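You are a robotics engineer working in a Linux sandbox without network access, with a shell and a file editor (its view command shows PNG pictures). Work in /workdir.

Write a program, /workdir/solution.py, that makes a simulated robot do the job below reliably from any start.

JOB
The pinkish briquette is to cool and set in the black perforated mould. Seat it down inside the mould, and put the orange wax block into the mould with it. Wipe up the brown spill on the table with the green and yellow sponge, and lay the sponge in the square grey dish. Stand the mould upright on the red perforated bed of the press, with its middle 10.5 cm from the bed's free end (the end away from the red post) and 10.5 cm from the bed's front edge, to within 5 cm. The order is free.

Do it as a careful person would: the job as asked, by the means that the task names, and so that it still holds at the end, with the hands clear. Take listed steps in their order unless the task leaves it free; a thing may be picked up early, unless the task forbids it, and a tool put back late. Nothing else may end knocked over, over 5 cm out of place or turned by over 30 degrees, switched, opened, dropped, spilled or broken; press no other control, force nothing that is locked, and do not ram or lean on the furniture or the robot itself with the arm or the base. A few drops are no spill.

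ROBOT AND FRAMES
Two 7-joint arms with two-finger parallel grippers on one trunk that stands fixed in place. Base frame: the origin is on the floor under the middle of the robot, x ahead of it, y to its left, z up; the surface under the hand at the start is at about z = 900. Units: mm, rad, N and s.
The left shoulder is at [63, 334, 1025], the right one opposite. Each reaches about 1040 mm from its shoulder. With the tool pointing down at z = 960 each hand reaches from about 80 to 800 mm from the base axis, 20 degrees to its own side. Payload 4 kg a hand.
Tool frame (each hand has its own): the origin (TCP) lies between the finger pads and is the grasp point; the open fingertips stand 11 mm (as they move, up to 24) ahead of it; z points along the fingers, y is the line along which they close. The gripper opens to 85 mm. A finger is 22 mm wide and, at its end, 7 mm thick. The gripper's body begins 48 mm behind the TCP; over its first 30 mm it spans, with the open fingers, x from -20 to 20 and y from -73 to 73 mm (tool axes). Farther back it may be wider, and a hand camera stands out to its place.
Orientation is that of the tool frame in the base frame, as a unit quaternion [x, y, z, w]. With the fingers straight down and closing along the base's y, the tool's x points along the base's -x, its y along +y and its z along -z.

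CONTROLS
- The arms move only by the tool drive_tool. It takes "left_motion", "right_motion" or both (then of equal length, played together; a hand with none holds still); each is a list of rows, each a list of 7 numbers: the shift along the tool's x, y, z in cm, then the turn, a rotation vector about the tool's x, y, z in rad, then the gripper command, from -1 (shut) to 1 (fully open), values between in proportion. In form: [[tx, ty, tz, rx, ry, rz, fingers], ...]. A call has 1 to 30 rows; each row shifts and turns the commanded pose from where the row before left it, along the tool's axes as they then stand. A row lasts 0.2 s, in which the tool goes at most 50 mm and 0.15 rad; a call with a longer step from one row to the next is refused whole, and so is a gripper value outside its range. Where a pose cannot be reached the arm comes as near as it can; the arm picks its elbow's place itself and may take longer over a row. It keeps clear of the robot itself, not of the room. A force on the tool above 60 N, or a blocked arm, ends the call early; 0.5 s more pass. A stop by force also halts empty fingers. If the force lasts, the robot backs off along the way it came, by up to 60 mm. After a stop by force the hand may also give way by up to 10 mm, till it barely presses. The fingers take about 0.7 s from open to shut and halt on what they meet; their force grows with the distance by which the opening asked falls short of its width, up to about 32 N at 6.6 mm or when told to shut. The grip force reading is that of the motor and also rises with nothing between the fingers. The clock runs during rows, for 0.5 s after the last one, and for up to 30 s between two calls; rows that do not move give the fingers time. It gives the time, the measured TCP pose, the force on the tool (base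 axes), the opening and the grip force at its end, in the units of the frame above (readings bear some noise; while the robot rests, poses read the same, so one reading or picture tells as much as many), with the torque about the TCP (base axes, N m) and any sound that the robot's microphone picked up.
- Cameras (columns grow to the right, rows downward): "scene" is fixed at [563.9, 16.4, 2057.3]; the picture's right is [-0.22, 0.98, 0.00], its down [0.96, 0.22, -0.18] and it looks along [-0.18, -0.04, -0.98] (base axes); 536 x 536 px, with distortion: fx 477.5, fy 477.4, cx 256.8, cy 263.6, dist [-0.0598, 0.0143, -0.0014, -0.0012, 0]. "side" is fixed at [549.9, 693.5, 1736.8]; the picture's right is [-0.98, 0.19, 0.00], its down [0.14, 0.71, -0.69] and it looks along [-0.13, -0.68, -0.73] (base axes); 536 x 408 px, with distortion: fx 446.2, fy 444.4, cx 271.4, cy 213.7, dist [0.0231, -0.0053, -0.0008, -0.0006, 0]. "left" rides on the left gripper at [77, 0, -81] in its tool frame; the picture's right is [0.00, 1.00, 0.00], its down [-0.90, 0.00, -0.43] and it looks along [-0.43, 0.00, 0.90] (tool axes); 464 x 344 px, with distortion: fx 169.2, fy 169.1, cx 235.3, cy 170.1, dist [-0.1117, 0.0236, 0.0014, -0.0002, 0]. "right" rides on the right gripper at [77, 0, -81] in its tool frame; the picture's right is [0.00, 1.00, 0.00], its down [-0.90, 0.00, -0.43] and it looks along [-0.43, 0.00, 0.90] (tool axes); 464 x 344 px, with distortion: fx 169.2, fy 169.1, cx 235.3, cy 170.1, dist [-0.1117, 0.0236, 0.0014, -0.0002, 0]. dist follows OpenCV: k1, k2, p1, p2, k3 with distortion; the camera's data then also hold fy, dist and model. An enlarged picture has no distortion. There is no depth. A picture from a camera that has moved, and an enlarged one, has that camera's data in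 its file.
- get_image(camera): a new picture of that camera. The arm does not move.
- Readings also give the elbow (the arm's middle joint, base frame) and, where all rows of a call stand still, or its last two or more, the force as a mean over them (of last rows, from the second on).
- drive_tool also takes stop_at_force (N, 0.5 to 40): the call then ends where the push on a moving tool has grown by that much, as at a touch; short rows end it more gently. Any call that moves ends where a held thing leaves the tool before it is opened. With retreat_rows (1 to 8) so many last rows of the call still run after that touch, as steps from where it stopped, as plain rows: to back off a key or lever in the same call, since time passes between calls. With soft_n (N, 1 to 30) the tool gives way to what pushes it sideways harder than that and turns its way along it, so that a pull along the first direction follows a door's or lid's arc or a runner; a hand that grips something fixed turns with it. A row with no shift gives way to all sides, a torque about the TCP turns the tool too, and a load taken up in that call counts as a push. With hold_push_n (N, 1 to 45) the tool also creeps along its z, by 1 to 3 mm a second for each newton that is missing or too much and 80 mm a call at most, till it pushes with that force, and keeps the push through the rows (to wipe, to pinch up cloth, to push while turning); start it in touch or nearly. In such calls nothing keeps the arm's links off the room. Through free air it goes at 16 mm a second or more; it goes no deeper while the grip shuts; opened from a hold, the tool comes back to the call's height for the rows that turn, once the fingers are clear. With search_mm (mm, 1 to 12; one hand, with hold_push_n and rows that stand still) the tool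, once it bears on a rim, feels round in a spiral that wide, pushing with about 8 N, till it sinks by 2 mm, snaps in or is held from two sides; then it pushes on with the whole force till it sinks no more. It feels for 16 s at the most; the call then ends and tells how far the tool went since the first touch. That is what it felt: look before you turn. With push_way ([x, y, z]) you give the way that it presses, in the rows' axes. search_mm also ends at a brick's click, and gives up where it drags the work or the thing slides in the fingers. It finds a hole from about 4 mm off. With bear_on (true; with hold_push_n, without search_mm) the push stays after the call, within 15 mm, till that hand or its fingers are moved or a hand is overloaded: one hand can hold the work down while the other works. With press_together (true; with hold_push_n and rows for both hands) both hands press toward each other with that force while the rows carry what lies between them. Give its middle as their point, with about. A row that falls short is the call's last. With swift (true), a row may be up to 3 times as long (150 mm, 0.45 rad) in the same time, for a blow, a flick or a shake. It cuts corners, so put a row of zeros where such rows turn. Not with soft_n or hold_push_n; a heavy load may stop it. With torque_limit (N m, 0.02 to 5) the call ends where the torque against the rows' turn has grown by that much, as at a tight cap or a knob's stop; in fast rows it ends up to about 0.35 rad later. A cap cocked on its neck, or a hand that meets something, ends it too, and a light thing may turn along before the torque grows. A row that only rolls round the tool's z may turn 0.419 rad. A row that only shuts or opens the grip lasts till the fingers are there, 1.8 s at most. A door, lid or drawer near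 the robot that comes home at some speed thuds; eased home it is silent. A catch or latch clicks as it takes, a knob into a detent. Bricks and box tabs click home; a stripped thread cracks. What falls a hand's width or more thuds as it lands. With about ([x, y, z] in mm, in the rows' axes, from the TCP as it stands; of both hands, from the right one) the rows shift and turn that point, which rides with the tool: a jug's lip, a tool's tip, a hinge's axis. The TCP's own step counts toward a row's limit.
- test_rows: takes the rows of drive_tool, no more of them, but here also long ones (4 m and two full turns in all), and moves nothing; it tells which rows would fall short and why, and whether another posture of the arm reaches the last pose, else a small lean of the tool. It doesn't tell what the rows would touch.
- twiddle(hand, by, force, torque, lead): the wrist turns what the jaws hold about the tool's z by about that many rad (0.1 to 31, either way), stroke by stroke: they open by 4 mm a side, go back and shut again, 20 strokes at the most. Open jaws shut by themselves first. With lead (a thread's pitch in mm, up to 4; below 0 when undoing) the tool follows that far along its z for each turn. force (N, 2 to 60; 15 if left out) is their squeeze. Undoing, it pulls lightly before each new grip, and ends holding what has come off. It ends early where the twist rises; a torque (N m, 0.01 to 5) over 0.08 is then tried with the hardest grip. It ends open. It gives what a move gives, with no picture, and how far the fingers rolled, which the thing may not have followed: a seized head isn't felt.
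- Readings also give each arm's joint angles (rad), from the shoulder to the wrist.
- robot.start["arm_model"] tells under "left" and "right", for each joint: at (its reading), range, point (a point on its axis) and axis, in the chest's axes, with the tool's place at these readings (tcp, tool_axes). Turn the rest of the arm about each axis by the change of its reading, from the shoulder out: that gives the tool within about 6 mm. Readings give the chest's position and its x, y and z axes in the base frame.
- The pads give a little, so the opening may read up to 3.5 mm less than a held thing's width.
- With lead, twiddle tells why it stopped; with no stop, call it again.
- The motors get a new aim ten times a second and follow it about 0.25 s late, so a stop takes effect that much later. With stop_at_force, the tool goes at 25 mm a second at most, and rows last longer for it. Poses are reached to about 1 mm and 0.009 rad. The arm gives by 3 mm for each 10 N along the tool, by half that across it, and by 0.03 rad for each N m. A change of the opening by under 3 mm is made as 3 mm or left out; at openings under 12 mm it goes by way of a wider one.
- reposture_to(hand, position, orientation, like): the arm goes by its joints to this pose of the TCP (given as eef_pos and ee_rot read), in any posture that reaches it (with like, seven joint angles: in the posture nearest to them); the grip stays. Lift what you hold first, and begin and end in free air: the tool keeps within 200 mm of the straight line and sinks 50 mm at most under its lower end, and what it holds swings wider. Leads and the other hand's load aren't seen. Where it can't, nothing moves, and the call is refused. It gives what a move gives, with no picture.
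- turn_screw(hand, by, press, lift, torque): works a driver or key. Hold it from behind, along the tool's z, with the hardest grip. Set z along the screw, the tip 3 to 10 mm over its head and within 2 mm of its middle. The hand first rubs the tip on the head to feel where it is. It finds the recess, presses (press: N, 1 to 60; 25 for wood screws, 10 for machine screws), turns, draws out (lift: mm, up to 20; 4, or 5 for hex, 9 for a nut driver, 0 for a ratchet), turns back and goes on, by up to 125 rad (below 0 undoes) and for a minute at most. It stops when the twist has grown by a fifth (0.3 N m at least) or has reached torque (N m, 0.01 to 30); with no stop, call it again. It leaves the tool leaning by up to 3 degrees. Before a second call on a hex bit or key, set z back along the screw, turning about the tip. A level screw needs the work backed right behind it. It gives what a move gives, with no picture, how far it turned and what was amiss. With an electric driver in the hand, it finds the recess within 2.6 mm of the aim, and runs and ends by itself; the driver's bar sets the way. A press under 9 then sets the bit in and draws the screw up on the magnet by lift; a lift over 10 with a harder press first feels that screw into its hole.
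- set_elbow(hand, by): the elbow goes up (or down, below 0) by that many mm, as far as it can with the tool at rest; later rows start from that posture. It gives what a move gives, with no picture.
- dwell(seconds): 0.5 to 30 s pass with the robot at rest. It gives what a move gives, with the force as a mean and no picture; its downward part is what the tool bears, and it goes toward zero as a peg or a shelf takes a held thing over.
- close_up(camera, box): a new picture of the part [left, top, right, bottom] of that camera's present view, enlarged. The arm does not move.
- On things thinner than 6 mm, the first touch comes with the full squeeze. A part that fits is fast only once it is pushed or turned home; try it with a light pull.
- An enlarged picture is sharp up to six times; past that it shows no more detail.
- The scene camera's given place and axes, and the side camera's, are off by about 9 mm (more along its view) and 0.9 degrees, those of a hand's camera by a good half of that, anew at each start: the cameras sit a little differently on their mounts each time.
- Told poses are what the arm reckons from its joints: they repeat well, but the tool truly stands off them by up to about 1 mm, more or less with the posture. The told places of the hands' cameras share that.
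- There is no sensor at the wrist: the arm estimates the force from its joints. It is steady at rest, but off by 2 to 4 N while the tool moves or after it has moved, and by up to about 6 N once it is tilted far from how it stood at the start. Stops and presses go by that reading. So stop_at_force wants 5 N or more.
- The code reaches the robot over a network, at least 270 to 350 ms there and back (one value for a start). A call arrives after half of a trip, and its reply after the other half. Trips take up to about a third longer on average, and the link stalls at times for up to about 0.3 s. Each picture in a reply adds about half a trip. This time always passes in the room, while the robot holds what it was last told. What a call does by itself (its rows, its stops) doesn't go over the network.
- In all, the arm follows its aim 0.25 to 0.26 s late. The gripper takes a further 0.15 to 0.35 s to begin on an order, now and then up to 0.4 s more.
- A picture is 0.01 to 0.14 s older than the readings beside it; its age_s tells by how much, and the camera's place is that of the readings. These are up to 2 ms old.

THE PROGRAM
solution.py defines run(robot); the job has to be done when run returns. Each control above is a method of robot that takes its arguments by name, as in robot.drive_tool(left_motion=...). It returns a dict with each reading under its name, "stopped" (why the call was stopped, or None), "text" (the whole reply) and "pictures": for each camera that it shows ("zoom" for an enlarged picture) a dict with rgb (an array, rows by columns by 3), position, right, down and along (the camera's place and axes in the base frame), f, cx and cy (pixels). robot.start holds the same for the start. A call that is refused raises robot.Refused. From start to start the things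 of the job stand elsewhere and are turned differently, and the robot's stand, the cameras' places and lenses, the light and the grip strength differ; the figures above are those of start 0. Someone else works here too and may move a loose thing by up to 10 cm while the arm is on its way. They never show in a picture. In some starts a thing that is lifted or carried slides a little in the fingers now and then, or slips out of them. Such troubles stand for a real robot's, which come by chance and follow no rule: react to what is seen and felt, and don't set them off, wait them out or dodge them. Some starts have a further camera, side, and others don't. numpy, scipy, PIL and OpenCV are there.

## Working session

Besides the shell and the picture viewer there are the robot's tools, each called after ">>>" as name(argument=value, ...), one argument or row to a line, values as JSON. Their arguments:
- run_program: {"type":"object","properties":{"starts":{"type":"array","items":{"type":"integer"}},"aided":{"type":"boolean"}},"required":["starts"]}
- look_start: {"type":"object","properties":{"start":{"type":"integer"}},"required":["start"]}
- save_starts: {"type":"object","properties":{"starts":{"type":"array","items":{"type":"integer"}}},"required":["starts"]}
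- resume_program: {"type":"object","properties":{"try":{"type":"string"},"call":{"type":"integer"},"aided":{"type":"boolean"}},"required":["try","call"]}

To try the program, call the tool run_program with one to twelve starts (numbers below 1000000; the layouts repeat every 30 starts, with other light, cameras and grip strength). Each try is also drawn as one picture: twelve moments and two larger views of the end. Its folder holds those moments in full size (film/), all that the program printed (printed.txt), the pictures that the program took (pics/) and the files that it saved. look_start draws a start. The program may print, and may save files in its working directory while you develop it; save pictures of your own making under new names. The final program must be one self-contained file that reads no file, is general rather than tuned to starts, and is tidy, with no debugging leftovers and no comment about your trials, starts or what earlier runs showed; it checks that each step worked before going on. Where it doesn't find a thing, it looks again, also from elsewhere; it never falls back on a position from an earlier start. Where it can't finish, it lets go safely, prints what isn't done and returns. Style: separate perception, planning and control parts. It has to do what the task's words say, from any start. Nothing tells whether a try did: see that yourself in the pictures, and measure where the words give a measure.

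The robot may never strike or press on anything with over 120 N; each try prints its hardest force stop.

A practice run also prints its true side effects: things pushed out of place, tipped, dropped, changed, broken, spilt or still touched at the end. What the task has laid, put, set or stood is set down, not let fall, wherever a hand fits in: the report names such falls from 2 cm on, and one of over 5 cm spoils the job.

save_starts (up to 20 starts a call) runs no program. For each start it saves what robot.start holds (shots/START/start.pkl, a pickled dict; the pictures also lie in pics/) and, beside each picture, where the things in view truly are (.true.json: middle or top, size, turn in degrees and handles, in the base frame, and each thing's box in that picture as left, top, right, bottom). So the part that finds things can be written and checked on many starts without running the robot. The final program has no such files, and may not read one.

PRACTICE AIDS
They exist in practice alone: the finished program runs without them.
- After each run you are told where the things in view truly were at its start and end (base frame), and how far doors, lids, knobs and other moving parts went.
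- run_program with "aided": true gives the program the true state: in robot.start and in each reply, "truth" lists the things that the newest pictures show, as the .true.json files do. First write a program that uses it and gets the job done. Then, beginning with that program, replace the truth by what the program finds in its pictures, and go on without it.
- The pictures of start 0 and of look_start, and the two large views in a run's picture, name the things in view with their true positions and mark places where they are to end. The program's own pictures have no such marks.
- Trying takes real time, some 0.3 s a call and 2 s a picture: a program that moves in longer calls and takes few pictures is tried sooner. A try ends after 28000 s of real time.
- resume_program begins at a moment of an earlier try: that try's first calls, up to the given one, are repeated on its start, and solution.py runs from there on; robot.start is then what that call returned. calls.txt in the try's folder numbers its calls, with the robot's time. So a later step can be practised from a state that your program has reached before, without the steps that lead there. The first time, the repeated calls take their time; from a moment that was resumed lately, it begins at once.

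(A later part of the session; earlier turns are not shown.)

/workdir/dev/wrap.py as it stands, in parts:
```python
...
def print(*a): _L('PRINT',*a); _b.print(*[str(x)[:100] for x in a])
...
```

```bash
cd /workdir; cat dev/src/b_perception.py
```

```text
# ======================================================================================
# Perception
# ======================================================================================

class Grid:
    """A level raster over the table; rows run along x, columns along y."""

    def __init__(self, low, high, step):
        self.low, self.step = np.array(low[:2], float), step
        spans = [np.arange(low[i], high[i], step) for i in (0, 1)]
        self.xy = np.stack(np.meshgrid(*spans, indexing="ij"), axis=-1)

    @classmethod
    def around(cls, point, radius, step):
        return cls(np.array(point[:2]) - radius, np.array(point[:2]) + radius, step)

    @classmethod
    def workspace(cls, step):
        return cls((100, -850), (1050, 850), step)

    def points(self, z):
        return np.dstack([self.xy, np.full(self.xy.shape[:2], z)])


def log_colour(rgb):
    red, green, blue = np.moveaxis(np.log(rgb.astype(np.float32) + 6), -1, 0)
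    return np.dstack([red - green, blue - green, green])


def gripper_parts(opening):
    """Corner points of convex parts that enclose the gripper, in the tool's axes."""
    tip, gap = fingertip_lead(opening), opening / 2

    def section(half_x, y_from, y_to, z):
        return [(x, y, z) for x in (-half_x, half_x) for y in (y_from, y_to)]

    finger = section(12, gap - 1, gap + 9, tip + 1) + section(13, gap - 1, gap + 17, tip - 40)
    links = section(19, gap, gap + 29, tip - 41) + section(20, 10, 73, -74)
    palm = section(20, -42, 42, -51) + section(38, -45, 45, -76)
    parts = [np.array(part, float) for part in (finger, links, palm)]
    return parts + [part * [1, -1, 1] for part in parts[:2]]


class View:
    """A picture without lens distortion, with its camera's place and what of it shows the room."""

    def __init__(self, picture, tool=None, mount=np.zeros(6), wood=None):
        self.tool = tool
        self.origin = np.array(picture["position"], float)
        self.axes = np.array([picture[axis] for axis in ("right", "down", "along")], float).T
        if tool is not None:
            self.origin = self.origin + tool.axes @ mount[:3]
            correction = Rotation.from_rotvec(mount[3:], degrees=True).as_matrix()
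            self.axes = tool.axes @ correction @ tool.axes.T @ self.axes
        self._undistort(picture)
        if tool is not None:
            self._hide_gripper()
        self.tone = log_colour(cv2.GaussianBlur(self.rgb, (0, 0), 0.6))
        self.wood = self._wood_colour() if wood is None else wood
        self.tone -= self.wood
        self._masks = {}

    def _undistort(self, picture):
        rgb = np.ascontiguousarray(picture["rgb"], dtype=np.uint8)
        pad = 30
        self.focal = float(picture["f"])
        self.middle = np.array([picture["cx"] + pad, picture["cy"] + pad])
        lens = np.array([[self.focal, 0, picture["cx"]],
                         [0, picture.get("fy", self.focal), picture["cy"]], [0, 0, 1]])
        ideal = np.array([[self.focal, 0, self.middle[0]], [0, self.focal, self.middle[1]], [0, 0, 1]])
        height, width = rgb.shape[:2]
        u, v = cv2.initUndistortRectifyMap(lens, np.array(picture.get("dist", np.zeros(5)), float), None,
                                           ideal, (width + 2 * pad, height + 2 * pad), cv2.CV_32FC1)
        self.rgb = cv2.remap(rgb, u, v, cv2.INTER_CUBIC, borderMode=cv2.BORDER_REPLICATE)
        self.seen = ((u > 1) & (u < width - 2) & (v > 1) & (v < height - 2)).astype(np.float32)

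    def _hide_gripper(self):
        for part in gripper_parts(self.tool.opening):
            self.hide(self.tool.position + part @ self.tool.axes.T)

    def hide(self, corners):
        """Leave out what lies behind the convex body with these corners."""
        pixels = np.round(self.project(corners)).astype(np.int32)
        cv2.fillConvexPoly(self.seen, cv2.convexHull(pixels), 0.0)

    def _wood_colour(self):
        points = Grid.workspace(8).points(TABLE)
        tones = self.sample(self.tone, points)[self.shows(points)]
        warm = (tones[:, 0] > 0.08) & (tones[:, 0] < 0.5) & (tones[:, 1] < -0.15)
        return np.median(tones[warm], axis=0) if warm.any() else np.float32([0.25, -0.33, 4.8])

    def depth(self, points):
        return (points - self.origin) @ self.axes[:, 2]

    def project(self, points):
        local = (points - self.origin) @ self.axes
        return self.middle + self.focal * local[..., :2] / np.maximum(local[..., 2:], 5.0)

    @staticmethod
    def pick(image, pixels):
        table = np.float32(pixels).reshape(len(pixels), -1, 2)
        values = cv2.remap(image, table[..., 0], table[..., 1], cv2.INTER_LINEAR)
        return values.reshape(pixels.shape[:-1] + image.shape[2:])

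    def sample(self, image, points):
        return self.pick(image, self.project(points))

    def shows(self, points):
        return (self.depth(points) > 10) & (self.sample(self.seen, points) > 0.99)

    def mask(self, colours):
        key = tuple(colours)
        if key not in self._masks:
            hits = [cv2.inRange(self.tone, *map(tuple, np.transpose(ranges))) for ranges in colours]
            self._masks[key] = np.float32(np.any(hits, axis=0))
        return self._masks[key]


def colour_share(views, colours, points):
    """For each point, the share of the views that show it in these colours, and how many show it."""
    shown = [view.shows(points) for view in views]
    hits = sum(view.sample(view.mask(colours), points) * seen for view, seen in zip(views, shown))
    count = np.sum(shown, axis=0)
    return np.float32(hits / np.maximum(count, 1)), count


def table_features(view, grid):
    """Upright SIFT features of the view laid flat on the table: their places and descriptors."""
    points = grid.points(TABLE + 10)
    flat = view.sample(cv2.cvtColor(view.rgb, cv2.COLOR_RGB2GRAY), points)
    usable = cv2.erode(np.uint8(view.shows(points)), np.ones((11, 11), np.uint8))
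    sift = cv2.SIFT_create(contrastThreshold=0.01)
    keys = list({key.pt: key for key in sift.detect(flat, usable)}.values())
    for key in keys:
        key.angle = 0
    keys, descriptors = sift.compute(flat, keys)
    places = [at_height(grid.low + grid.step * np.array(key.pt[::-1]), TABLE + 10) for key in keys]
    return np.array(places), descriptors


def matching_places(first, second):
    """The places of the features that two flattened views have in common."""
    (places_a, looks_a), (places_b, looks_b) = first, second
    if min(len(places_a), len(places_b)) < 2:
        return np.zeros((0, 3)), np.zeros((0, 3))
    unlike = np.sqrt(np.abs((looks_a ** 2).sum(1)[:, None] + (looks_b ** 2).sum(1) - 2 * looks_a @ looks_b.T))
    unlike[np.linalg.norm(places_a[:, None] - places_b, axis=-1) > 70] = 1e4
    best, (lowest, runner_up) = unlike.argmin(1), np.sort(unlike, axis=1)[:, :2].T
    good = (lowest < 0.75 * runner_up) & (lowest < 250) & (unlike.argmin(0)[best] == np.arange(len(best)))
    return places_a[good], places_b[best[good]]


def calibrate_mount(views):
    """The shift and turn of a hand camera on its mount that make its lines of sight meet."""
    grid = Grid.workspace(1.5)
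    features = [table_features(view, grid) for view in views]
    pairs = [(views[i], views[j], *matching_places(features[i], features[j]))
             for i, j in itertools.combinations(range(len(views)), 2)]

    def sight(view, places, mount):
        tool = view.tool.axes
        correction = tool @ Rotation.from_rotvec(mount[3:], degrees=True).as_matrix() @ tool.T
        return view.origin + tool @ mount[:3], (places - view.origin) @ correction.T

    def misses(mount, noise):
        gaps = [noise * mount / [6, 6, 6, 0.6, 0.6, 0.6]]
        for view_a, view_b, places_a, places_b in pairs:
            (origin_a, rays_a), (origin_b, rays_b) = sight(view_a, places_a, mount), sight(view_b, places_b, mount)
            across = np.cross(rays_a, rays_b)
            gaps.append(across @ (origin_b - origin_a) / np.linalg.norm(across, axis=1))
        return np.concatenate(gaps)

    mount = np.zeros(6)
    for noise in (4.0, 1.5, 0.7):
        mount = least_squares(misses, mount, args=(noise,), loss="cauchy", f_scale=noise).x
    return mount


def outline_kernel(thing, yaw, step):
    """Masks of a thing's top and of a band round it."""
    band, gap = 16.0, 4.0
    reach = int((np.hypot(*thing.size[:2]) / 2 + band + gap) / step) + 1
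    offsets = np.stack(np.meshgrid(*[np.arange(-reach, reach + 1) * step] * 2, indexing="ij"), axis=-1)
    beyond = np.max(np.abs(offsets @ turn("z", yaw)[:2, :2]) - np.array(thing.size[:2]) / 2, axis=-1)
    return np.float32(beyond < -gap / 2), np.float32((beyond > gap) & (beyond < gap + band))


def search(views, thing, support, grid, allowed):
    """Rough places where the thing's colour fills its outline and stops there, the best first."""
    points = grid.points(support + 0.8 * thing.size[2])
    share, count = colour_share(views, thing.colours, points)
    seen = np.float32(count > 0)
    best_score, best_yaw = np.full(seen.shape, -1.0), np.zeros(seen.shape)
    for yaw in np.arange(0, 90 if thing.size[0] == thing.size[1] else 180, 7.5):
        inside, band = (cv2.filter2D(share * seen + doubt * (1 - seen), -1, kernel / kernel.sum())
                        for kernel, doubt in zip(outline_kernel(thing, yaw, grid.step), (0.4, 0.3)))
        score = inside - 0.7 * band
        best_yaw = np.where(score > best_score, yaw, best_yaw)
        best_score = np.maximum(score, best_score)
    best_score[~allowed(points)] = -1.0
    places = []
    while len(places) < 3 and best_score.max() > 0.3:
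        cell = np.unravel_index(best_score.argmax(), best_score.shape)
        places.append(Box.standing(thing, points[cell], best_yaw[cell], support))
        best_score[np.linalg.norm(points - points[cell], axis=-1) < thing.size[1] / 2] = -1.0
    return places


def silhouette(view, box):
    """Points on the box's outline as seen in the view: local places, pixels and outward normals."""
    half = box.half - box.thing.rounding
    eye = box.to_local(view.origin)
    places, along = [], []
    for axis in range(3):
        i, j = (axis + 1) % 3, (axis + 2) % 3
        for sign_i, sign_j in itertools.product((-1, 1), repeat=2):
            if (sign_i * eye[i] > half[i]) != (sign_j * eye[j] > half[j]):
                edge = np.zeros((int(np.clip(half[axis] / 2.5, 4, 30)), 3))
                edge[:, axis] = np.linspace(-0.88, 0.88, len(edge)) * half[axis]
                edge[:, i], edge[:, j] = sign_i * half[i], sign_j * half[j]
                places.append(edge)
                along.append(np.tile(box.axes[:, axis], (len(edge), 1)))
    if not places:
        return np.zeros((0, 3)), np.zeros((0, 2)), np.zeros((0, 2))
    places, along = np.vstack(places), np.vstack(along)
    points = box.to_base(places)
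    across = np.cross(points - view.origin, along)
    across *= np.sign(np.sum(across * (points - box.centre), axis=1))[:, None]
    normals = across @ view.axes[:, :2]
    normals /= np.linalg.norm(normals, axis=1, keepdims=True) + 1e-9
    across /= np.linalg.norm(across, axis=1, keepdims=True) + 1e-9
    points = points + box.thing.rounding * across
    keep = view.shows(points)
    return box.to_local(points)[keep], view.project(points)[keep], normals[keep]


def find_edges(view, box, colours, reach):
    """Where the thing's colour ends, within reach (mm) of its outline, and how many spots were tried."""
    places, pixels, normals = silhouette(view, box)
    if not len(places):
        return places, pixels, normals, 0
    span = max(reach * view.focal / np.median(view.depth(box.to_base(places))), 1.5)
    flank = 6
    steps = np.arange(-round(2 * span) - flank, round(2 * span) + flank + 1) / 2
    lines = pixels[:, None] + steps[None, :, None] * normals[:, None]
    inside = view.pick(view.mask(colours), lines)
    known = view.pick(view.mask([*colours, *box.thing.content_colours]), lines)
    seen = view.pick(view.seen, lines) > 0.99
    change = np.linalg.norm(np.gradient(view.pick(view.rgb, lines).astype(np.float32), axis=1), axis=-1)
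    middle = np.cumsum(seen * (inside + known - 1), axis=1)[:, flank:-flank].argmax(axis=1) + flank
    rows = np.arange(len(places))[:, None]
    window = middle[:, None] + np.arange(-flank, flank + 1)
    before, after = inside[rows, window[:, :flank]].mean(1), inside[rows, window[:, flank + 1:]].mean(1)
    found = (before - after > 0.5) & seen[rows, window].all(1)
    weights = change[rows, window[:, 2:-2]] ** 3 + 1e-6
    offsets = np.sum(weights * steps[window[:, 2:-2]], axis=1) / weights.sum(1)
    edges = pixels + offsets[:, None] * normals
    return places[found], edges[found], normals[found], len(places)


ON_LEVEL = (0, 1, 5)     # free to shift along its length and width, and to turn about its height
SIDEWAYS = (1, 5)        # the same, but not along its length


def fit(views, box, freedom=ON_LEVEL):
    """Fit the box's outline to the edges in the views; gives the box and the share of edges that agree."""
    def varied(start, values):
        motion = np.zeros(6)
        motion[list(freedom)] = values
        return start.moved(motion[:3], motion[3:])

    def misses(values, start, edges):
        trial = varied(start, values)
        gaps = [np.sum((view.project(trial.to_base(places)) - pixels) * normals, axis=1)
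                for view, (places, pixels, normals, _) in zip(views, edges)]
        return np.concatenate(gaps + [0.03 * values])

    thing, agreement = box.thing, 0.0
    for reach in (22, 14, 9, 6, 3):
        colours = thing.edge_colours if thing.edge_colours and reach < 9 else thing.colours
        edges = [find_edges(view, box, colours, min(reach, thing.size[1] / 3)) for view in views]
        values = least_squares(misses, np.zeros(len(freedom)), args=(box, edges), bounds=(-reach, reach),
                               loss="cauchy", f_scale=max(reach / 4, 0.7)).x
        gaps = misses(values, box, edges)[:-len(freedom)]
        agreement = np.sum(np.abs(gaps) < 1.6) / max(sum(tried for *_, tried in edges), 30)
        box = varied(box, values)
    return box, float(agreement)


def filling(views, box, colours):
    """The share of the thing's top that has these colours, where the views show enough of it."""
    spread = np.linspace(-0.9, 0.9, 13)
    points = box.to_base(np.array([(x, y, 1.0) for x in spread for y in spread]) * box.half)
    share, count = colour_share(views, colours, points)
    return float(share[count > 0].mean()) if np.mean(count > 0) > 0.1 else 0.0


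def handle_contrast(views, mould, shifts):
    """How much darker than their surroundings the handle's arms and bar are, for shifts along the mould."""
    x, y, z = HANDLE_CORNER
    arms = [(end, out, z) for end in (-x, x) for out in np.linspace(y - 22, y - 10, 5)], (10, 0, 0)
    bar = [(along, y, z) for along in np.linspace(12 - x, x - 12, 10)], (0, 10, 0)
    contrasts = []
    for places, across in (arms, bar):
        local = np.array(places) + np.outer(shifts, (1, 0, 0))[:, None]
        lines = mould.to_base(local[:, :, None] + np.outer((-1, 0, 1), across))
        total, count = 0.0, 0
        for view in views:
            red = view.sample(view.tone[..., 0] + view.tone[..., 2], lines)
            shown = view.shows(lines).all(axis=-1)
            total = total + np.sum(shown * np.clip(red[..., ::2].min(axis=-1) - red[..., 1], -0.3, 1.5), axis=1)
            count = count + shown.sum(axis=1)
        contrasts.append(total / np.maximum(count, 5))
    return contrasts


def align_by_handle(views, mould):
    """The mould turned so that its width axis points to the handle, and centred on it where that shows."""
    shifts = np.arange(-80.0, 81.0)
    turned = [mould, mould.moved(spin=(0, 0, 180))]
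    contrasts = [handle_contrast(views, box, shifts) for box in turned]
    scores = [arms + bar for arms, bar in contrasts]
    side = int(np.argmax(np.max(scores, axis=1)))
    peak, arms = scores[side].argmax(), contrasts[side][0]
    if arms[peak] < 0.25:
        return turned[side], False
    weights = np.maximum(arms - arms[peak] / 2, 0) * (np.abs(shifts - shifts[peak]) < 7)
    return turned[side].moved((np.average(shifts, weights=weights), 0, 0)), True


def refine(views, guess):
    """The exact place of a thing near the guess, and how well the views bear it out."""
    box, agreement = fit(views, guess)
    if box.thing is MOULD:
        box, centred = align_by_handle(views, box)
        if centred:
            box, agreement = fit(views, box, SIDEWAYS)
            box, _ = align_by_handle(views, box)
    filled = filling(views, box, [*box.thing.colours, *box.thing.content_colours])
    return box, agreement + filled if agreement > 0.3 and filled > 0.45 else 0.0


def locate(views, guesses):
    """The guess that the views bear out best, made exact, or None."""
    box, score = max((refine(views, guess) for guess in guesses), key=lambda item: item[1], default=(None, 0))
    return box if score > 1.0 else None


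def seated_briquette(mould):
    return Box.standing(BRIQUETTE, mould.centre, mould.yaw, mould.bottom + MOULD_WALL)


def shows_briquette_in(views, mould):
    return filling(views, seated_briquette(mould), SHADED_PINK + ORANGE) > 0.4


def shows_mould_at(views, mould):
    """A rough test that does with a small part of the mould."""
    return filling(views, mould, DARK + SHADED_PINK) > 0.8


def locate_within(views, thing, container, level):
    """The thing where it lies at this level inside the container, or None."""
    box = locate(views, search(views, thing, level, Grid.around(container.centre, 150, 2), container.covers))
    return box if box and container.covers(box.corners).all() else None


def table_outline(views):
    """A test that tells which points lie over the table."""
    grid = Grid.workspace(8)
    share, _ = colour_share(views, WOOD, grid.points(TABLE))
    wood = cv2.morphologyEx(np.uint8(share > 0.5), cv2.MORPH_OPEN, np.ones((3, 3), np.uint8))
    _, labels, stats, _ = cv2.connectedComponentsWithStats(wood)
    large = 1 + np.flatnonzero(stats[1:, cv2.CC_STAT_AREA] > 0.25 * stats[1:, cv2.CC_STAT_AREA].max())
    hull = Delaunay(grid.xy[np.isin(labels, large)])
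    return lambda points: hull.find_simplex(points[..., :2]) >= 0


def find_bed(views, on_table):
    """The press's bed, with its length axis pointing from the post to the free end, or None."""
    bed = locate(views, search(views, BED, TABLE, Grid.workspace(4), on_table))
    if bed is None:
        return None
    columns = [[(inset - bed.half[0], y, z) for z in range(80, 200, 12)]
               for inset in range(0, 50, 8) for y in (-15, 0, 15)]
    return max((bed, bed.moved(spin=(0, 0, 180))),
               key=lambda box: colour_share(views, RED, box.to_base(columns))[0].mean(axis=1).max())


def find_spill(views, grid, allowed):
    """The points of the table that the largest brown patch covers, or None."""
    points = grid.points(TABLE)
    share, _ = colour_share(views, BROWN, points)
    patches = np.uint8((cv2.GaussianBlur(share, (0, 0), 3 / grid.step) > 0.3) & allowed(points))
    count, labels, stats, _ = cv2.connectedComponentsWithStats(patches)
    if count < 2 or stats[1:, cv2.CC_STAT_AREA].max() * grid.step ** 2 < 1000:
        return None
    return points[labels == 1 + stats[1:, cv2.CC_STAT_AREA].argmax()]


def spill_left(views, spill):
    """The share of the spill's points that are still brown, or out of sight."""
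    share, count = colour_share(views, BROWN, spill)
    return float(np.mean((share > 0.5) | (count == 0)))


def find_tub(views):
    """Points in the air that look like the blue tub or its yellow gloves from all sides."""
    layers = [Grid.workspace(12).points(z) for z in np.arange(TABLE + 50, TABLE + 270, 15)]
    shares = [colour_share(views, BLUE + YELLOW, points) for points in layers]
    return np.vstack([points[(share > 0.6) & (count >= 2)] for points, (share, count) in zip(layers, shares)])


class Eyes:
    """Takes pictures and makes views of them."""

    def __init__(self, robot):
        self.robot = robot
        self.calibration = {}

    def picture(self, camera):
        return self.robot.get_image(camera=camera)["pictures"][camera]

    def calibrate(self, side, shots):
        """Calibrate a hand camera by its pictures, each with the tool's pose; gives their views."""
        rough = [View(picture, tool) for picture, tool in shots]
        self.calibration[side] = calibrate_mount(rough), np.median([view.wood for view in rough], axis=0)
        return [View(picture, tool, *self.calibration[side]) for picture, tool in shots]

    def hand_view(self, side, tool, held=None):
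        view = View(self.picture(side), tool, *self.calibration[side])
        if held is not None:
            view.hide(held.centre + 1.1 * (held.corners - held.centre))
        return view

    def fixed_views(self):
        return [View(self.picture(camera)) for camera in ("scene", "side") if camera in self.robot.start["pictures"]]
```

```bash
cd /workdir; for s in 36 47 48 49 64; do echo == $s; grep -B5 -A1 -E 'PRINT' runs/016_start$s/log.txt | cut -c1-200; done; grep -h UNWIND runs/016_*/log.txt
```

```text
== 36
   #70 t=137 l rows 13  p [ 407.3  220.6 1054.9] h 0 F [-2.2, -1.4, -6.9] open 4.0 29.7 q [-2.2  0.2 -2.7  2.1  0.4  0.8 -0.7] 
   #71 t=138 l rows 1  p [ 407.8  221.  1060.1] h -0 F [0.3, -0.1, -8.6] open 4.0 29.7 q [-2.2  0.2 -2.7  2.1  0.5  0.8 -0.8] 
   #72 t=142 l rows 13  p [ 677.3  219.9 1059.7] h 0 F [-0.9, -1.3, -5.5] open 4.0 28.5 q [-2.6 -0.5 -2.5  1.4 -0.3  0.8  0.1] 
   #73 t=146 l rows 13  p [ 407.   221.2 1058.1] h 0 F [0.1, -0.8, -6.5] open 4.0 29.5 q [-2.1  0.2 -2.6  2.1  0.5  0.8 -0.8] 
   #74 t=148 l rows 6  p [ 407.2  219.6 1180.1] h -0 F [-1.5, -1.8, -8.6] open 4.0 28.8 q [-2.   0.2 -2.6  1.7  0.4  1.2 -0.7] 
PRINT Setback in 'stand the mould': it found no way there; nothing moved
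> recover 
--
   #98 t=194 l rows 13  p [ 406.7  220.5 1055.7] h -0 F [-0.2, -1.7, -8.1] open 4.0 29.1 q [-2.1  0.2 -2.6  2.1  0.5  0.8 -0.8] 
   #99 t=195 l rows 1  p [ 407.2  221.1 1059.8] h 0 F [-0.8, -2.2, -8.3] open 4.0 28.9 q [-2.1  0.2 -2.6  2.1  0.5  0.8 -0.8] 
   #100 t=199 l rows 13  p [ 677.4  219.6 1060.2] h -0 F [-0.4, 1.0, -6.8] open 4.0 28.8 q [-2.5 -0.5 -2.5  1.4 -0.4  0.8  0.1] 
   #101 t=202 l rows 13  p [ 406.6  219.6 1060.3] h -0 F [1.3, -2.3, -7.4] open 4.0 29.2 q [-2.   0.2 -2.5  2.1  0.5  0.8 -0.8] 
   #102 t=205 l rows 6  p [ 407.9  219.5 1179.8] h -0 F [1.4, -1.7, -7.3] open 4.0 29.4 q [-1.9  0.2 -2.6  1.7  0.5  1.2 -0.7] 
PRINT Setback in 'stand the mould': it found no way there; nothing moved
> recover 
--
> examine dish
   #258 t=508 r rows 11  p [ 407.9 -472.1 1023.9] h 76 F [-0.8, 0.0, 1.2] open 46.0 5.4 q [ 1.6 -0.7  1.6  1.7  0.5  1.4  1.2] 
   #259 t=510 r rows 10  p [ 612.  -471.6 1024.5] h 76 F [-0.9, -0.6, 0.9] open 46.0 5.2 q [ 2.3 -0.9  1.9  1.   0.7  1.6  1.2] 
   #260 t=513 r rows 10  p [ 406.3 -471.2 1025.4] h 76 F [-1.4, 0.3, 0.3] open 46.0 5.5 q [ 1.6 -0.7  1.5  1.7  0.5  1.4  1.2] 
   #261 t=516 r rows 8  p [ 408.4 -471.4 1179.9] h 76 F [-0.4, 0.6, -1.8] open 46.0 5.6 q [ 1.7 -0.6  1.5  1.3  0.4  1.8  1.3] 
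PRINT Setback in 'wipe the spill': it found no way there; nothing moved
> recover 
== 47
   #63 t=117 l rows 3  p [ 361.   122.3 1056.6] h 266 F [-0.8, -0.3, -8.9] open 3.9 32.8 q [-1.   0.5 -1.6  1.9  0.1  1.   1. ] 
   #64 t=120 l rows 13  p [ 456.5  109.3 1057.5] h -1 F [-0.7, -0.8, -8.1] open 3.9 32.6 q [-1.6 -0.2 -2.1  1.9  0.2  0.7 -0.7] 
   #65 t=125 l rows 13  p [ 727.   109.9 1058.2] h -0 F [-0.8, -0.8, -8.8] open 3.9 33.2 q [-2.5 -0.7 -2.4  1.  -0.4  1.  -0.1] 
   #66 t=129 l rows 13  p [ 455.9  110.5 1057.6] h 0 F [0.5, -1.3, -8.5] open 3.9 32.7 q [-1.6 -0.2 -2.1  1.8  0.2  0.8 -0.7] 
   #67 t=131 l rows 6  p [ 456.   112.8 1179.9] h 0 F [0.0, -0.6, -8.9] open 3.9 33.2 q [-1.5 -0.1 -2.1  1.5  0.2  1.2 -0.6] 
PRINT Setback in 'stand the mould': it found no way there; nothing moved
> recover 
--
   #91 t=175 l rows 13  p [ 456.9  108.7 1056.6] h -1 F [-0.5, 0.8, -9.5] open 3.9 32.8 q [-1.4 -0.3 -1.8  1.9 -0.1  0.7 -0.5] 
   #92 t=176 l rows 1  p [ 456.   110.  1059.3] h -0 F [-0.4, -0.2, -8.4] open 3.9 32.7 q [-1.4 -0.3 -1.8  1.8 -0.1  0.8 -0.5] 
   #93 t=180 l rows 13  p [ 725.5  108.3 1061. ] h -0 F [-1.2, -0.6, -10.2] open 3.9 33.1 q [-2.4 -0.7 -2.3  1.1 -0.5  1.  -0. ] 
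   #94 t=184 l rows 13  p [ 456.5  110.9 1060.5] h -0 F [0.3, 0.4, -8.9] open 3.9 33.1 q [-1.4 -0.3 -1.8  1.8 -0.   0.8 -0.5] 
   #95 t=187 l rows 6  p [ 457.2  111.5 1179.6] h -0 F [-0.4, -0.6, -9.1] open 3.9 33.2 q [-1.2 -0.2 -1.7  1.5  0.   1.1 -0.5] 
PRINT Setback in 'stand the mould': it found no way there; nothing moved
> recover 
== 48
   #55 t=108 l rows 12  p [ 407.4  221.3 1056.5] h -0 F [0.8, -0.2, -7.7] open 4.0 37.3 q [-2.1  0.2 -2.6  2.1  0.5  0.8 -0.8] 
   #56 t=109 l rows 1  p [ 407.5  220.3 1060. ] h 0 F [-0.3, 0.2, -7.8] open 4.0 36.7 q [-2.1  0.2 -2.6  2.1  0.5  0.8 -0.8] 
   #57 t=114 l rows 13  p [ 677.3  218.5 1061.8] h -0 F [-0.7, 0.2, -6.8] open 4.0 36.8 q [-2.6 -0.5 -2.5  1.4 -0.3  0.8  0.1] 
   #58 t=117 l rows 13  p [ 407.   218.4 1061.6] h -0 F [-1.3, -0.3, -5.7] open 4.0 37.0 q [-2.   0.2 -2.6  2.1  0.5  0.8 -0.8] 
   #59 t=120 l rows 6  p [ 407.6  219.4 1179.1] h -0 F [-1.3, -0.1, -6.8] open 4.0 36.5 q [-2.   0.2 -2.6  1.7  0.4  1.2 -0.7] 
PRINT Setback in 'stand the mould': it found no way there; nothing moved
> recover 
--
   #85 t=167 l rows 12  p [ 408.5  220.5 1055.7] h -1 F [0.1, -0.4, -6.6] open 4.0 36.5 q [-2.1  0.2 -2.6  2.1  0.5  0.8 -0.8] 
   #86 t=168 l rows 1  p [ 406.8  220.4 1059.6] h 0 F [-0.6, -1.0, -7.3] open 4.0 37.0 q [-2.1  0.2 -2.7  2.1  0.5  0.8 -0.8] 
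   #87 t=172 l rows 13  p [ 677.6  219.6 1059. ] h -0 F [-0.7, 0.2, -6.9] open 4.0 37.3 q [-2.6 -0.5 -2.5  1.4 -0.3  0.8  0.1] 
   #88 t=175 l rows 13  p [ 407.9  219.8 1058.7] h -0 F [-0.2, 0.1, -7.5] open 4.0 37.1 q [-2.   0.2 -2.5  2.1  0.5  0.8 -0.8] 
   #89 t=177 l rows 6  p [ 406.6  220.1 1181.2] h -0 F [-0.9, -0.8, -7.8] open 4.0 37.4 q [-2.   0.3 -2.6  1.7  0.5  1.2 -0.7] 
PRINT Setback in 'stand the mould': it found no way there; nothing moved
> recover 
== 49
   #153 t=281 r rows 2  p [ 424.1 -415.9  953.3] h 81 F [0.2, 0.4, -0.8] open 46.0 5.4 q [ 1.8 -0.9  1.5  1.9  0.7  1.3  0.9] 
   #154 t=282 r rows 2  p [ 424.4 -416.4  980.9] h 81 F [-0.5, 0.1, -0.5] open 46.0 4.9 q [ 1.8 -0.9  1.5  1.8  0.7  1.4  0.9] 
   #155 t=286 r rows 11  p [ 399.1 -194.8  980.1] h -0 F [-0.1, -0.7, -0.7] open 46.0 5.8 q [ 2.5 -0.2  1.9  2.1  0.3  0.9 -0.7] 
   #156 t=287 r rows 2 {'stop_at_force': 12.0} p [ 398.1 -194.3  955.6] h -0 F [-1.0, -0.5, 0.7] open 46.0 5.3 q [ 2.5 -0.2  2.   2.1  0.4  0.8 -0.8] 
   #157 t=290 r rows 11  p [ 399.1 -195.8 1179.7] h -0 F [0.0, -1.3, 0.6] open 46.0 5.5 q [ 2.3  0.1  2.   1.5 -0.1  1.5 -0.2] 
PRINT Setback in 'wipe the spill': it found no way there; nothing moved
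> recover 
== 64
   #152 t=270 r rows 12 {'stop_at_force': 8} p [ 379.9 -338.3  930.4] h 41 F [0.5, 0.7, 0.2] open 80.4 0.1 q [ 1.7 -0.4  1.6  2.2  0.5  0.8  0.3] 
   #153 t=272 r rows 2  p [ 380.2 -338.5  932.2] h 40 F [-0.4, -0.1, 4.6] open 46.1 7.6 q [ 1.7 -0.4  1.6  2.2  0.5  0.8  0.3] 
   #154 t=273 r rows 2  p [ 378.7 -337.4  953.8] h 40 F [-0.2, 1.0, -0.5] open 45.6 5.7 q [ 1.6 -0.4  1.5  2.2  0.4  0.8  0.3] 
   #155 t=276 r rows 7  p [ 401.  -192.4  954.9] h -1 F [0.0, 2.0, 0.7] open 45.6 5.2 q [ 2.6 -0.2  2.1  2.1  0.4  0.8 -0.8] 
   #156 t=279 r rows 11  p [ 402.2 -195.  1180.2] h -1 F [0.3, 1.1, -1.6] open 45.6 5.6 q [ 2.3  0.1  2.1  1.5 -0.   1.5 -0.3] 
PRINT Setback in 'wipe the spill': it found no way there; nothing moved
> recover 
   #39 UNWIND left [-0.7  0.4 -1.4  1.4  0.   1.4  0.9] None
   #131 UNWIND left [ 1.1 -0.3  0.4  1.8  0.5  1.2 -0.8] None
   #281 UNWIND right [-1.3  0.8 -1.9  1.4  0.4  1.7  0.9] None
   #301 UNWIND right [-1.3  0.  -1.6  1.5  0.2  1.5 -0.7] None
   #37 UNWIND left [-0.4  0.6 -1.3  1.1  0.3  1.5  0.8] None
   #39 UNWIND left [-0.4  0.6 -1.3  1.   0.3  1.6  0.9] None
   #218 UNWIND left [ 1.5  0.2  1.3  1.4 -0.1  1.2 -0.2] None
   #37 UNWIND left [-0.6  0.5 -1.4  1.2  0.2  1.5  0.9] None
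   #276 UNWIND left [ 0.2  0.  -0.3  1.5  0.3  1.3 -0.6] None
   #39 UNWIND left [-0.7  0.4 -1.4  1.4  0.   1.4  0.9] None
   #120 UNWIND left [ 1.1 -0.3  0.4  1.8  0.5  1.2 -0.8] None
   #253 UNWIND right [-1.5  0.5 -1.8  1.3  0.4  1.7  0.6] None
   #177 UNWIND right [-0.9  0.2 -0.6  1.2 -0.1  1.7  1.7] None
   #188 UNWIND right [ 0.1  0.4 -1.1  1.2  0.7  1.6 -1. ] None
   #37 UNWIND left [-0.7  0.4 -1.4  1.4  0.1  1.4  0.9] None
   #165 UNWIND right [-0.9  0.3 -1.2  1.3  0.2  1.6  0.8] None
   #175 UNWIND right [-1.1 -0.2 -0.5  1.7 -0.5  1.6  1.4] None
```

```bash
cd /workdir; grep -hE 'mould filling' runs/016_*/log.txt | sort | uniq -c; grep -hE 'briq filling' runs/016_*/log.txt | sort | uniq -c; grep -hE 'spill_left' runs/016_*/log.txt | cut -c1-30| sort | uniq -c; grep -h cpu runs/016_*/log.txt
```

```text
      1       mould filling 0.89
      1       mould filling 0.90
      1       mould filling 0.91
      1       mould filling 0.92
      1       mould filling 0.93
      2       mould filling 0.94
      3       mould filling 0.95
      2       mould filling 0.96
      3       mould filling 0.97
      5       mould filling 0.98
      4       mould filling 0.99
     12       briq filling 0.00
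      1       briq filling 0.86
      2       briq filling 0.93
      4       briq filling 0.95
      4       briq filling 0.96
      1       briq filling 0.98
      2       spill_left 0.000 1015 [4
      3       spill_left 0.000 1018 [ 
      2       spill_left 0.000 1031 [ 
      2       spill_left 0.000 1035 [ 
      2       spill_left 0.000 1036 [ 
      2       spill_left 0.000 1037 [ 
      2       spill_left 0.000 892 [49
      2       spill_left 0.000 962 [ 3
      2       spill_left 0.000 973 [ 4
      3       spill_left 0.000 982 [ 4
      2       spill_left 0.000 987 [ 4
      1       spill_left 0.012 982 [ 4
      1       spill_left 0.892 1031 [ 
      1       spill_left 0.902 987 [ 4
cpu 22
cpu 15
cpu 15
cpu 20
cpu 17
cpu 16
cpu 16
cpu 16
cpu 18
cpu 17
cpu 17
cpu 15
```

```bash
cd /workdir; sed -n '66,69p' runs/016_start47/calls.txt | cut -c1-200; cat > solution.py <<'E'
import numpy as np
np.set_printoptions(precision=2,suppress=True)
def run(robot):
    r=robot.start
    side=max(('left','right'),key=lambda s:r[s+'_grasp_force'])
    q0=np.array(r[side+'_joint angles']); p=np.array(r[side+'_eef_pos']); o=list(r[side+'_ee_rot'])
    print(side,q0,p, r['arm_model'][side]['range'] if 'arm_model' in r else '')
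    def go(tag,like,pos):
        k={} if like is None else dict(like=[float(x) for x in like])
        try:
            a=robot.reposture_to(hand=side,position=[float(x) for x in pos],orientation=o,**k)
            print(tag,'OK',np.array(a[side+'_joint angles']),a['t'],a['stopped']); return True
        except robot.Refused as e:
            print(tag,'refused',str(e)[:60]); return False
    s=np.sign(q0[0])
    def shifted(d,q2): 
        l=q0.copy(); l[0]-=s*d; l[2]-=s*d; l[1]=q2; return l
    for tag,like,dp in [('flip',shifted(np.pi,-q0[1]),0),('flip low',shifted(np.pi,-q0[1]),np.array([0,0,-80])),('flip fwd',shifted(np.pi,-q0[1]),np.array([60,0,0])),
        ('zero',np.r_[0,0,0,q0[3:]],0),('zero .3',np.r_[0,0.3,0,q0[3:]],0),('half',shifted(np.pi/2,q0[1]),0),('half-',shifted(np.pi/2,-q0[1]),0),('quarter',shifted(np.pi/4,q0[1]),0)]:
        if go(tag,like,p+dp):
            if not go('  back',q0,p): break
E
```

```text
66 128.8 s drive_tool
67 130.8 s drive_tool
68 132.3 s drive_tool
69 133.6 s drive_tool
```

>>> resume_program(
  try="016_start47",
  call=67,
)

```text
start 47: the program ran to its end; ended at 133 s after 8 calls; force stops 0; side effects: mould is still touched; sponge was laid on the spill, not wiped over it; picture: runs/017_start47/film.png
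truly, at the start (base frame, mm): wet paper briquette middle [440.0, 320.0, 928.0], turned 0.0 degrees; briquette mould middle [472.0, 87.0, 950.0], turned 177.0 degrees; wax block middle [540.0, 250.0, 911.0], turned -90.0 degrees; sponge middle [330.0, -194.0, 916.0]; clip dish middle [566.0, -414.0, 912.0], turned 21.0 degrees; press loading bed top [730.0, 155.0, 945.0], turned -90.0 degrees; briquette press ram middle [730.0, -95.0, 1092.0], slid to 0.0 (shut -2.0, open 50.0); briquette press lever middle [730.0, 90.0, 1324.0], turned to -0.0 degrees (shut 0.0, open 38.0); rubber glove middle [560.0, 513.0, 1028.0], its own corners [[597.0, 567.0, 973.0], [605.0, 469.0, 973.0], [535.0, 480.0, 952.0], [524.0, 558.0, 975.0]], 35% lying open
truly, at the end (base frame, mm): wet paper briquette middle [440.0, 320.0, 928.0], turned 0.0 degrees; briquette mould middle [457.0, 178.0, 1154.0], turned -90.0 degrees; wax block middle [540.0, 250.0, 911.0], turned -90.0 degrees; sponge middle [330.0, -194.0, 916.0]; clip dish middle [566.0, -414.0, 912.0], turned 21.0 degrees; press loading bed top [730.0, 155.0, 945.0], turned -90.0 degrees; briquette press lever middle [730.0, 90.0, 1324.0], turned to -0.0 degrees (shut 0.0, open 38.0); briquette press ram middle [730.0, -95.0, 1092.0], slid to 0.0 (shut -2.0, open 50.0); rubber glove middle [560.0, 513.0, 1028.0], its own corners [[597.0, 567.0, 973.0], [605.0, 469.0, 973.0], [535.0, 480.0, 952.0], [524.0, 558.0, 975.0]], 35% lying open
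truly, parts that move: briquette press ram slides from -2 (shut) to 50 (open) mm: 0 at the start, 0 to 0 on the way, 0 at the end; briquette press lever turns from 0 (shut) to 38 (open) degrees: -0 at the start, -0 to -0 on the way, -0 at the end
left [-1.5  -0.09 -2.06  1.51  0.21  1.16 -0.63] [ 456.1  112.8 1179.7] [[-3.05433, 3.05433], [-2.19911, 2.19911], [-3.05433, 3.05433], [0.03491, 2.53073], [-3.05433, 3.05433], [-2.04204, 2.04204], [-3.05433, 3.05433]]
flip refused it found no way there; nothing moved
flip low refused it found no way there; nothing moved
flip fwd refused it found no way there; nothing moved
zero refused it found no way there; nothing moved
zero .3 refused it found no way there; nothing moved
half refused it found no way there; nothing moved
half- refused it found no way there; nothing moved
quarter refused it found no way there; nothing moved
```

>>> resume_program(
  try="016_start36",
  call=74,
)

```text
start 36: the program ran to its end; ended at 154 s after 9 calls; force stops 0; side effects: mould is still touched; sponge was laid on the spill, not wiped over it; picture: runs/018_start36/film.png
truly, at the start (base frame, mm): wet paper briquette middle [302.0, 330.0, 928.0], turned -3.0 degrees; briquette mould middle [400.0, 80.0, 950.0], turned 0.0 degrees; wax block middle [490.0, 250.0, 911.0], turned -90.0 degrees; sponge middle [457.0, -270.0, 916.0]; clip dish middle [631.0, -368.0, 912.0], turned 166.0 degrees; press loading bed top [680.0, 155.0, 945.0], turned -90.0 degrees; briquette press ram middle [680.0, -95.0, 1092.0], slid to 0.0 (shut -2.0, open 50.0); briquette press lever middle [680.0, 90.0, 1324.0], turned to -0.0 degrees (shut 0.0, open 38.0); rubber glove middle [510.0, 513.0, 1028.0], its own corners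 [[547.0, 567.0, 973.0], [555.0, 469.0, 973.0], [485.0, 480.0, 952.0], [474.0, 558.0, 975.0]], 35% lying open
truly, at the end (base frame, mm): wet paper briquette middle [302.0, 330.0, 928.0], turned -3.0 degrees; briquette mould middle [408.0, 154.0, 1155.0], turned 90.0 degrees; wax block middle [490.0, 250.0, 911.0], turned -90.0 degrees; sponge middle [457.0, -270.0, 916.0]; clip dish middle [631.0, -368.0, 912.0], turned 166.0 degrees; press loading bed top [680.0, 155.0, 945.0], turned -90.0 degrees; briquette press lever middle [680.0, 90.0, 1324.0], turned to -0.0 degrees (shut 0.0, open 38.0); rubber glove middle [510.0, 513.0, 1028.0], its own corners [[547.0, 567.0, 973.0], [555.0, 469.0, 973.0], [485.0, 480.0, 952.0], [474.0, 558.0, 975.0]], 35% lying open; pulp wad middle [645.0, 455.0, 952.0], turned -83.0 degrees; briquette press ram middle [680.0, -95.0, 1092.0], slid to 0.0 (shut -2.0, open 50.0); wax marker middle [562.0, -624.0, 913.0], turned -158.0 degrees
truly, parts that move: briquette press ram slides from -2 (shut) to 50 (open) mm: 0 at the start, 0 to 0 on the way, 0 at the end; briquette press lever turns from 0 (shut) to 38 (open) degrees: -0 at the start, -0 to -0 on the way, -0 at the end
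left [-2.    0.24 -2.62  1.73  0.43  1.2  -0.68] [ 407.2  219.5 1179.9] [[-3.05433, 3.05433], [-2.19911, 2.19911], [-3.05433, 3.05433], [0.03491, 2.53073], [-3.05433, 3.05433], [-2.04204, 2.04204], [-3.05433, 3.05433]]
flip refused it found no way there; nothing moved
flip low refused it found no way there; nothing moved
flip fwd refused it found no way there; nothing moved
zero refused it found no way there; nothing moved
zero .3 refused it found no way there; nothing moved
half refused it found no way there; nothing moved
half- refused it found no way there; nothing moved
quarter OK [-1.61  0.29 -2.39  1.72  0.57  1.28 -0.84] 152.5 None
  back OK [-1.89  0.25 -2.55  1.73  0.47  1.22 -0.72] 154.2 None
```

>>> resume_program(
  try="016_start49",
  call=157,
)

```text
start 49: the program ran to its end; ended at 293 s after 8 calls; force stops 0; side effects: sponge is still touched; sponge was laid on the spill, not wiped over it; picture: runs/019_start49/film.png
truly, at the start (base frame, mm): wet paper briquette middle [440.0, 270.0, 928.0], turned 0.0 degrees; briquette mould middle [384.0, 3.0, 950.0], turned 77.0 degrees; wax block middle [540.0, 200.0, 911.0], turned -90.0 degrees; sponge middle [425.0, -414.0, 916.0]; clip dish middle [678.0, -447.0, 912.0], turned 80.0 degrees; press loading bed top [730.0, 105.0, 945.0], turned -90.0 degrees; briquette press lever middle [730.0, 40.0, 1324.0], turned to -0.0 degrees (shut 0.0, open 38.0); briquette press ram middle [730.0, -145.0, 1092.0], slid to 0.0 (shut -2.0, open 50.0)
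truly, at the end (base frame, mm): wet paper briquette middle [725.0, 119.0, 977.0], turned -90.0 degrees; briquette mould middle [725.0, 101.0, 995.0], turned 90.0 degrees; wax block middle [727.0, 120.0, 1017.0], turned -179.0 degrees; sponge middle [402.0, -195.0, 1158.0]; clip dish middle [678.0, -447.0, 912.0], turned 80.0 degrees; press loading bed top [730.0, 105.0, 945.0], turned -90.0 degrees; rubber glove middle [560.0, 463.0, 1028.0], its own corners [[597.0, 517.0, 973.0], [605.0, 419.0, 973.0], [535.0, 430.0, 952.0], [524.0, 508.0, 975.0]], 35% lying open; briquette press ram middle [730.0, -145.0, 1092.0], slid to 0.0 (shut -2.0, open 50.0); rubber glove middle [595.0, 592.0, 1026.0], its own corners [[596.0, 645.0, 979.0], [539.0, 567.0, 981.0], [595.0, 539.0, 959.0], [642.0, 604.0, 942.0]], 32% lying open; briquette press lever middle [730.0, 40.0, 1324.0], turned to -0.0 degrees (shut 0.0, open 38.0)
truly, parts that move: briquette press lever turns from 0 (shut) to 38 (open) degrees: -0 at the start, -0 to -0 on the way, -0 at the end; briquette press ram slides from -2 (shut) to 50 (open) mm: 0 at the start, 0 to 0 on the way, 0 at the end
right [ 2.26  0.13  2.05  1.5  -0.07  1.5  -0.23] [ 398.8 -195.6 1179.7] [[-3.05433, 3.05433], [-2.19911, 2.19911], [-3.05433, 3.05433], [0.03491, 2.53073], [-3.05433, 3.05433], [-2.04204, 2.04204], [-3.05433, 3.05433]]
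flip refused it found no way there; nothing moved
flip low refused it found no way there; nothing moved
flip fwd refused it found no way there; nothing moved
zero refused it found no way there; nothing moved
zero .3 refused it found no way there; nothing moved
half refused it found no way there; nothing moved
half- refused it found no way there; nothing moved
quarter refused it found no way there; nothing moved
```

```bash
cd /workdir; cat > solution.py <<'E'
import numpy as np
from scipy.spatial.transform import Rotation as Rot
np.set_printoptions(precision=2,suppress=True)
def run(robot):
    S=dict(r=robot.start); r=robot.start
    side=max(('left','right'),key=lambda s:r[s+'_grasp_force'])
    Q=lambda:np.array(S['r'][side+'_joint angles']); P=lambda:np.array(S['r'][side+'_eef_pos'])
    o=list(r[side+'_ee_rot']); q0=Q(); p0=P()
    def go(tag,like,pos):
        k={} if like is None else dict(like=[float(x) for x in like])
        try:
            S['r']=a=robot.reposture_to(hand=side,position=[float(x) for x in pos],orientation=o,**k)
            print(tag,'OK',Q(),P().round(),a['t'],a['stopped']); return True
        except robot.Refused as e:
            print(tag,'refused'); return False
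    def flip():
        q=Q(); q[0]-=np.sign(q[0])*np.pi; q[2]-=np.sign(q[2])*np.pi; q[1]*=-1; return q
    def drive(p):
        R=Rot.from_quat(S['r'][side+'_ee_rot']).as_matrix(); d=R.T@(np.array(p)-P())/10; n=int(np.linalg.norm(d)/2.5)+1
        f=-1 if S['r'][side+'_opening']<10 else 2*44/85-1
        S['r']=robot.drive_tool(**{side+'_motion':[[*(d/n).tolist(),0,0,0,f]]*n}); print('at',P().round(),Q())
    go('same',q0,p0); go('none',None,p0); go('same shifted',q0,p0+[20,0,0])
    sg=np.sign(p0[1])
    for p in ([500,150*sg,1200],[420,300*sg,1200],[480,334*sg,1200],[480,334*sg,1260],[400,200*sg,1260],[450,450*sg,1200]):
        drive(p); go('  flip',flip(),P())
E
```

```text
(no output)
```

>>> resume_program(
  try="016_start47",
  call=67,
)

```text
start 47: the program ran to its end; ended at 148 s after 15 calls; force stops 0; side effects: mould is still touched; sponge was laid on the spill, not wiped over it; picture: runs/020_start47/film.png
truly, at the start (base frame, mm): wet paper briquette middle [440.0, 320.0, 928.0], turned 0.0 degrees; briquette mould middle [472.0, 87.0, 950.0], turned 177.0 degrees; wax block middle [540.0, 250.0, 911.0], turned -90.0 degrees; sponge middle [330.0, -194.0, 916.0]; clip dish middle [566.0, -414.0, 912.0], turned 21.0 degrees; press loading bed top [730.0, 155.0, 945.0], turned -90.0 degrees; briquette press ram middle [730.0, -95.0, 1092.0], slid to 0.0 (shut -2.0, open 50.0); briquette press lever middle [730.0, 90.0, 1324.0], turned to -0.0 degrees (shut 0.0, open 38.0); rubber glove middle [560.0, 513.0, 1028.0], its own corners [[597.0, 567.0, 973.0], [605.0, 469.0, 973.0], [535.0, 480.0, 952.0], [524.0, 558.0, 975.0]], 35% lying open
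truly, at the end (base frame, mm): wet paper briquette middle [440.0, 320.0, 928.0], turned 0.0 degrees; briquette mould middle [450.0, 516.0, 1175.0], turned -90.0 degrees; wax block middle [540.0, 250.0, 911.0], turned -90.0 degrees; sponge middle [330.0, -194.0, 916.0]; clip dish middle [566.0, -414.0, 912.0], turned 21.0 degrees; press loading bed top [730.0, 155.0, 945.0], turned -90.0 degrees; rubber glove middle [561.0, 513.0, 1028.0], its own corners [[597.0, 566.0, 973.0], [606.0, 469.0, 973.0], [537.0, 480.0, 952.0], [526.0, 557.0, 974.0]], 35% lying open; rubber glove middle [595.0, 641.0, 1026.0], its own corners [[597.0, 694.0, 979.0], [541.0, 615.0, 980.0], [596.0, 588.0, 959.0], [642.0, 654.0, 942.0]], 32% lying open; pulp wad middle [666.0, 550.0, 952.0], turned -54.0 degrees; pulp wad middle [696.0, 455.0, 952.0], turned -83.0 degrees; pulp tub middle [756.0, 530.0, 1026.0], turned 50.0 degrees; pulp wad middle [756.0, 530.0, 952.0], turned -51.0 degrees; pulp wad middle [725.0, 630.0, 952.0], turned -61.0 degrees; pulp wad middle [796.0, 430.0, 952.0], turned -81.0 degrees
truly, parts that move: briquette press ram slides from -2 (shut) to 50 (open) mm: 0 at the start, 0 to 0 on the way, 0 at the end; briquette press lever turns from 0 (shut) to 38 (open) degrees: -0 at the start, -0 to -0 on the way, -0 at the end
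same OK [-1.46 -0.1  -2.01  1.51  0.2   1.16 -0.62] [ 456.  113. 1180.] 132.1 None
none OK [-1.38 -0.12 -1.9   1.51  0.16  1.16 -0.59] [ 456.  112. 1180.] 133.5 None
same shifted OK [-1.5  -0.18 -1.92  1.47  0.05  1.15 -0.48] [ 476.  112. 1180.] 134.9 None
at [ 500.  149. 1200.] [-1.66 -0.17 -1.96  1.4   0.01  1.19 -0.34]
  flip refused
at [ 420.  302. 1200.] [-1.62  0.44 -2.33  1.68  0.65  1.36 -0.7 ]
  flip refused
at [ 477.  333. 1200.] [-1.45  0.4  -2.    1.56  0.62  1.32 -0.54]
  flip refused
at [ 482.  334. 1260.] [-1.4   0.37 -1.98  1.35  0.59  1.46 -0.46]
  flip refused
at [ 400.  200. 1260.] [-1.49  0.24 -2.37  1.44  0.56  1.52 -0.8 ]
  flip refused
at [ 450.  451. 1200.] [-1.58  0.69 -2.18  1.58  0.82  1.47 -0.46]
  flip refused
```

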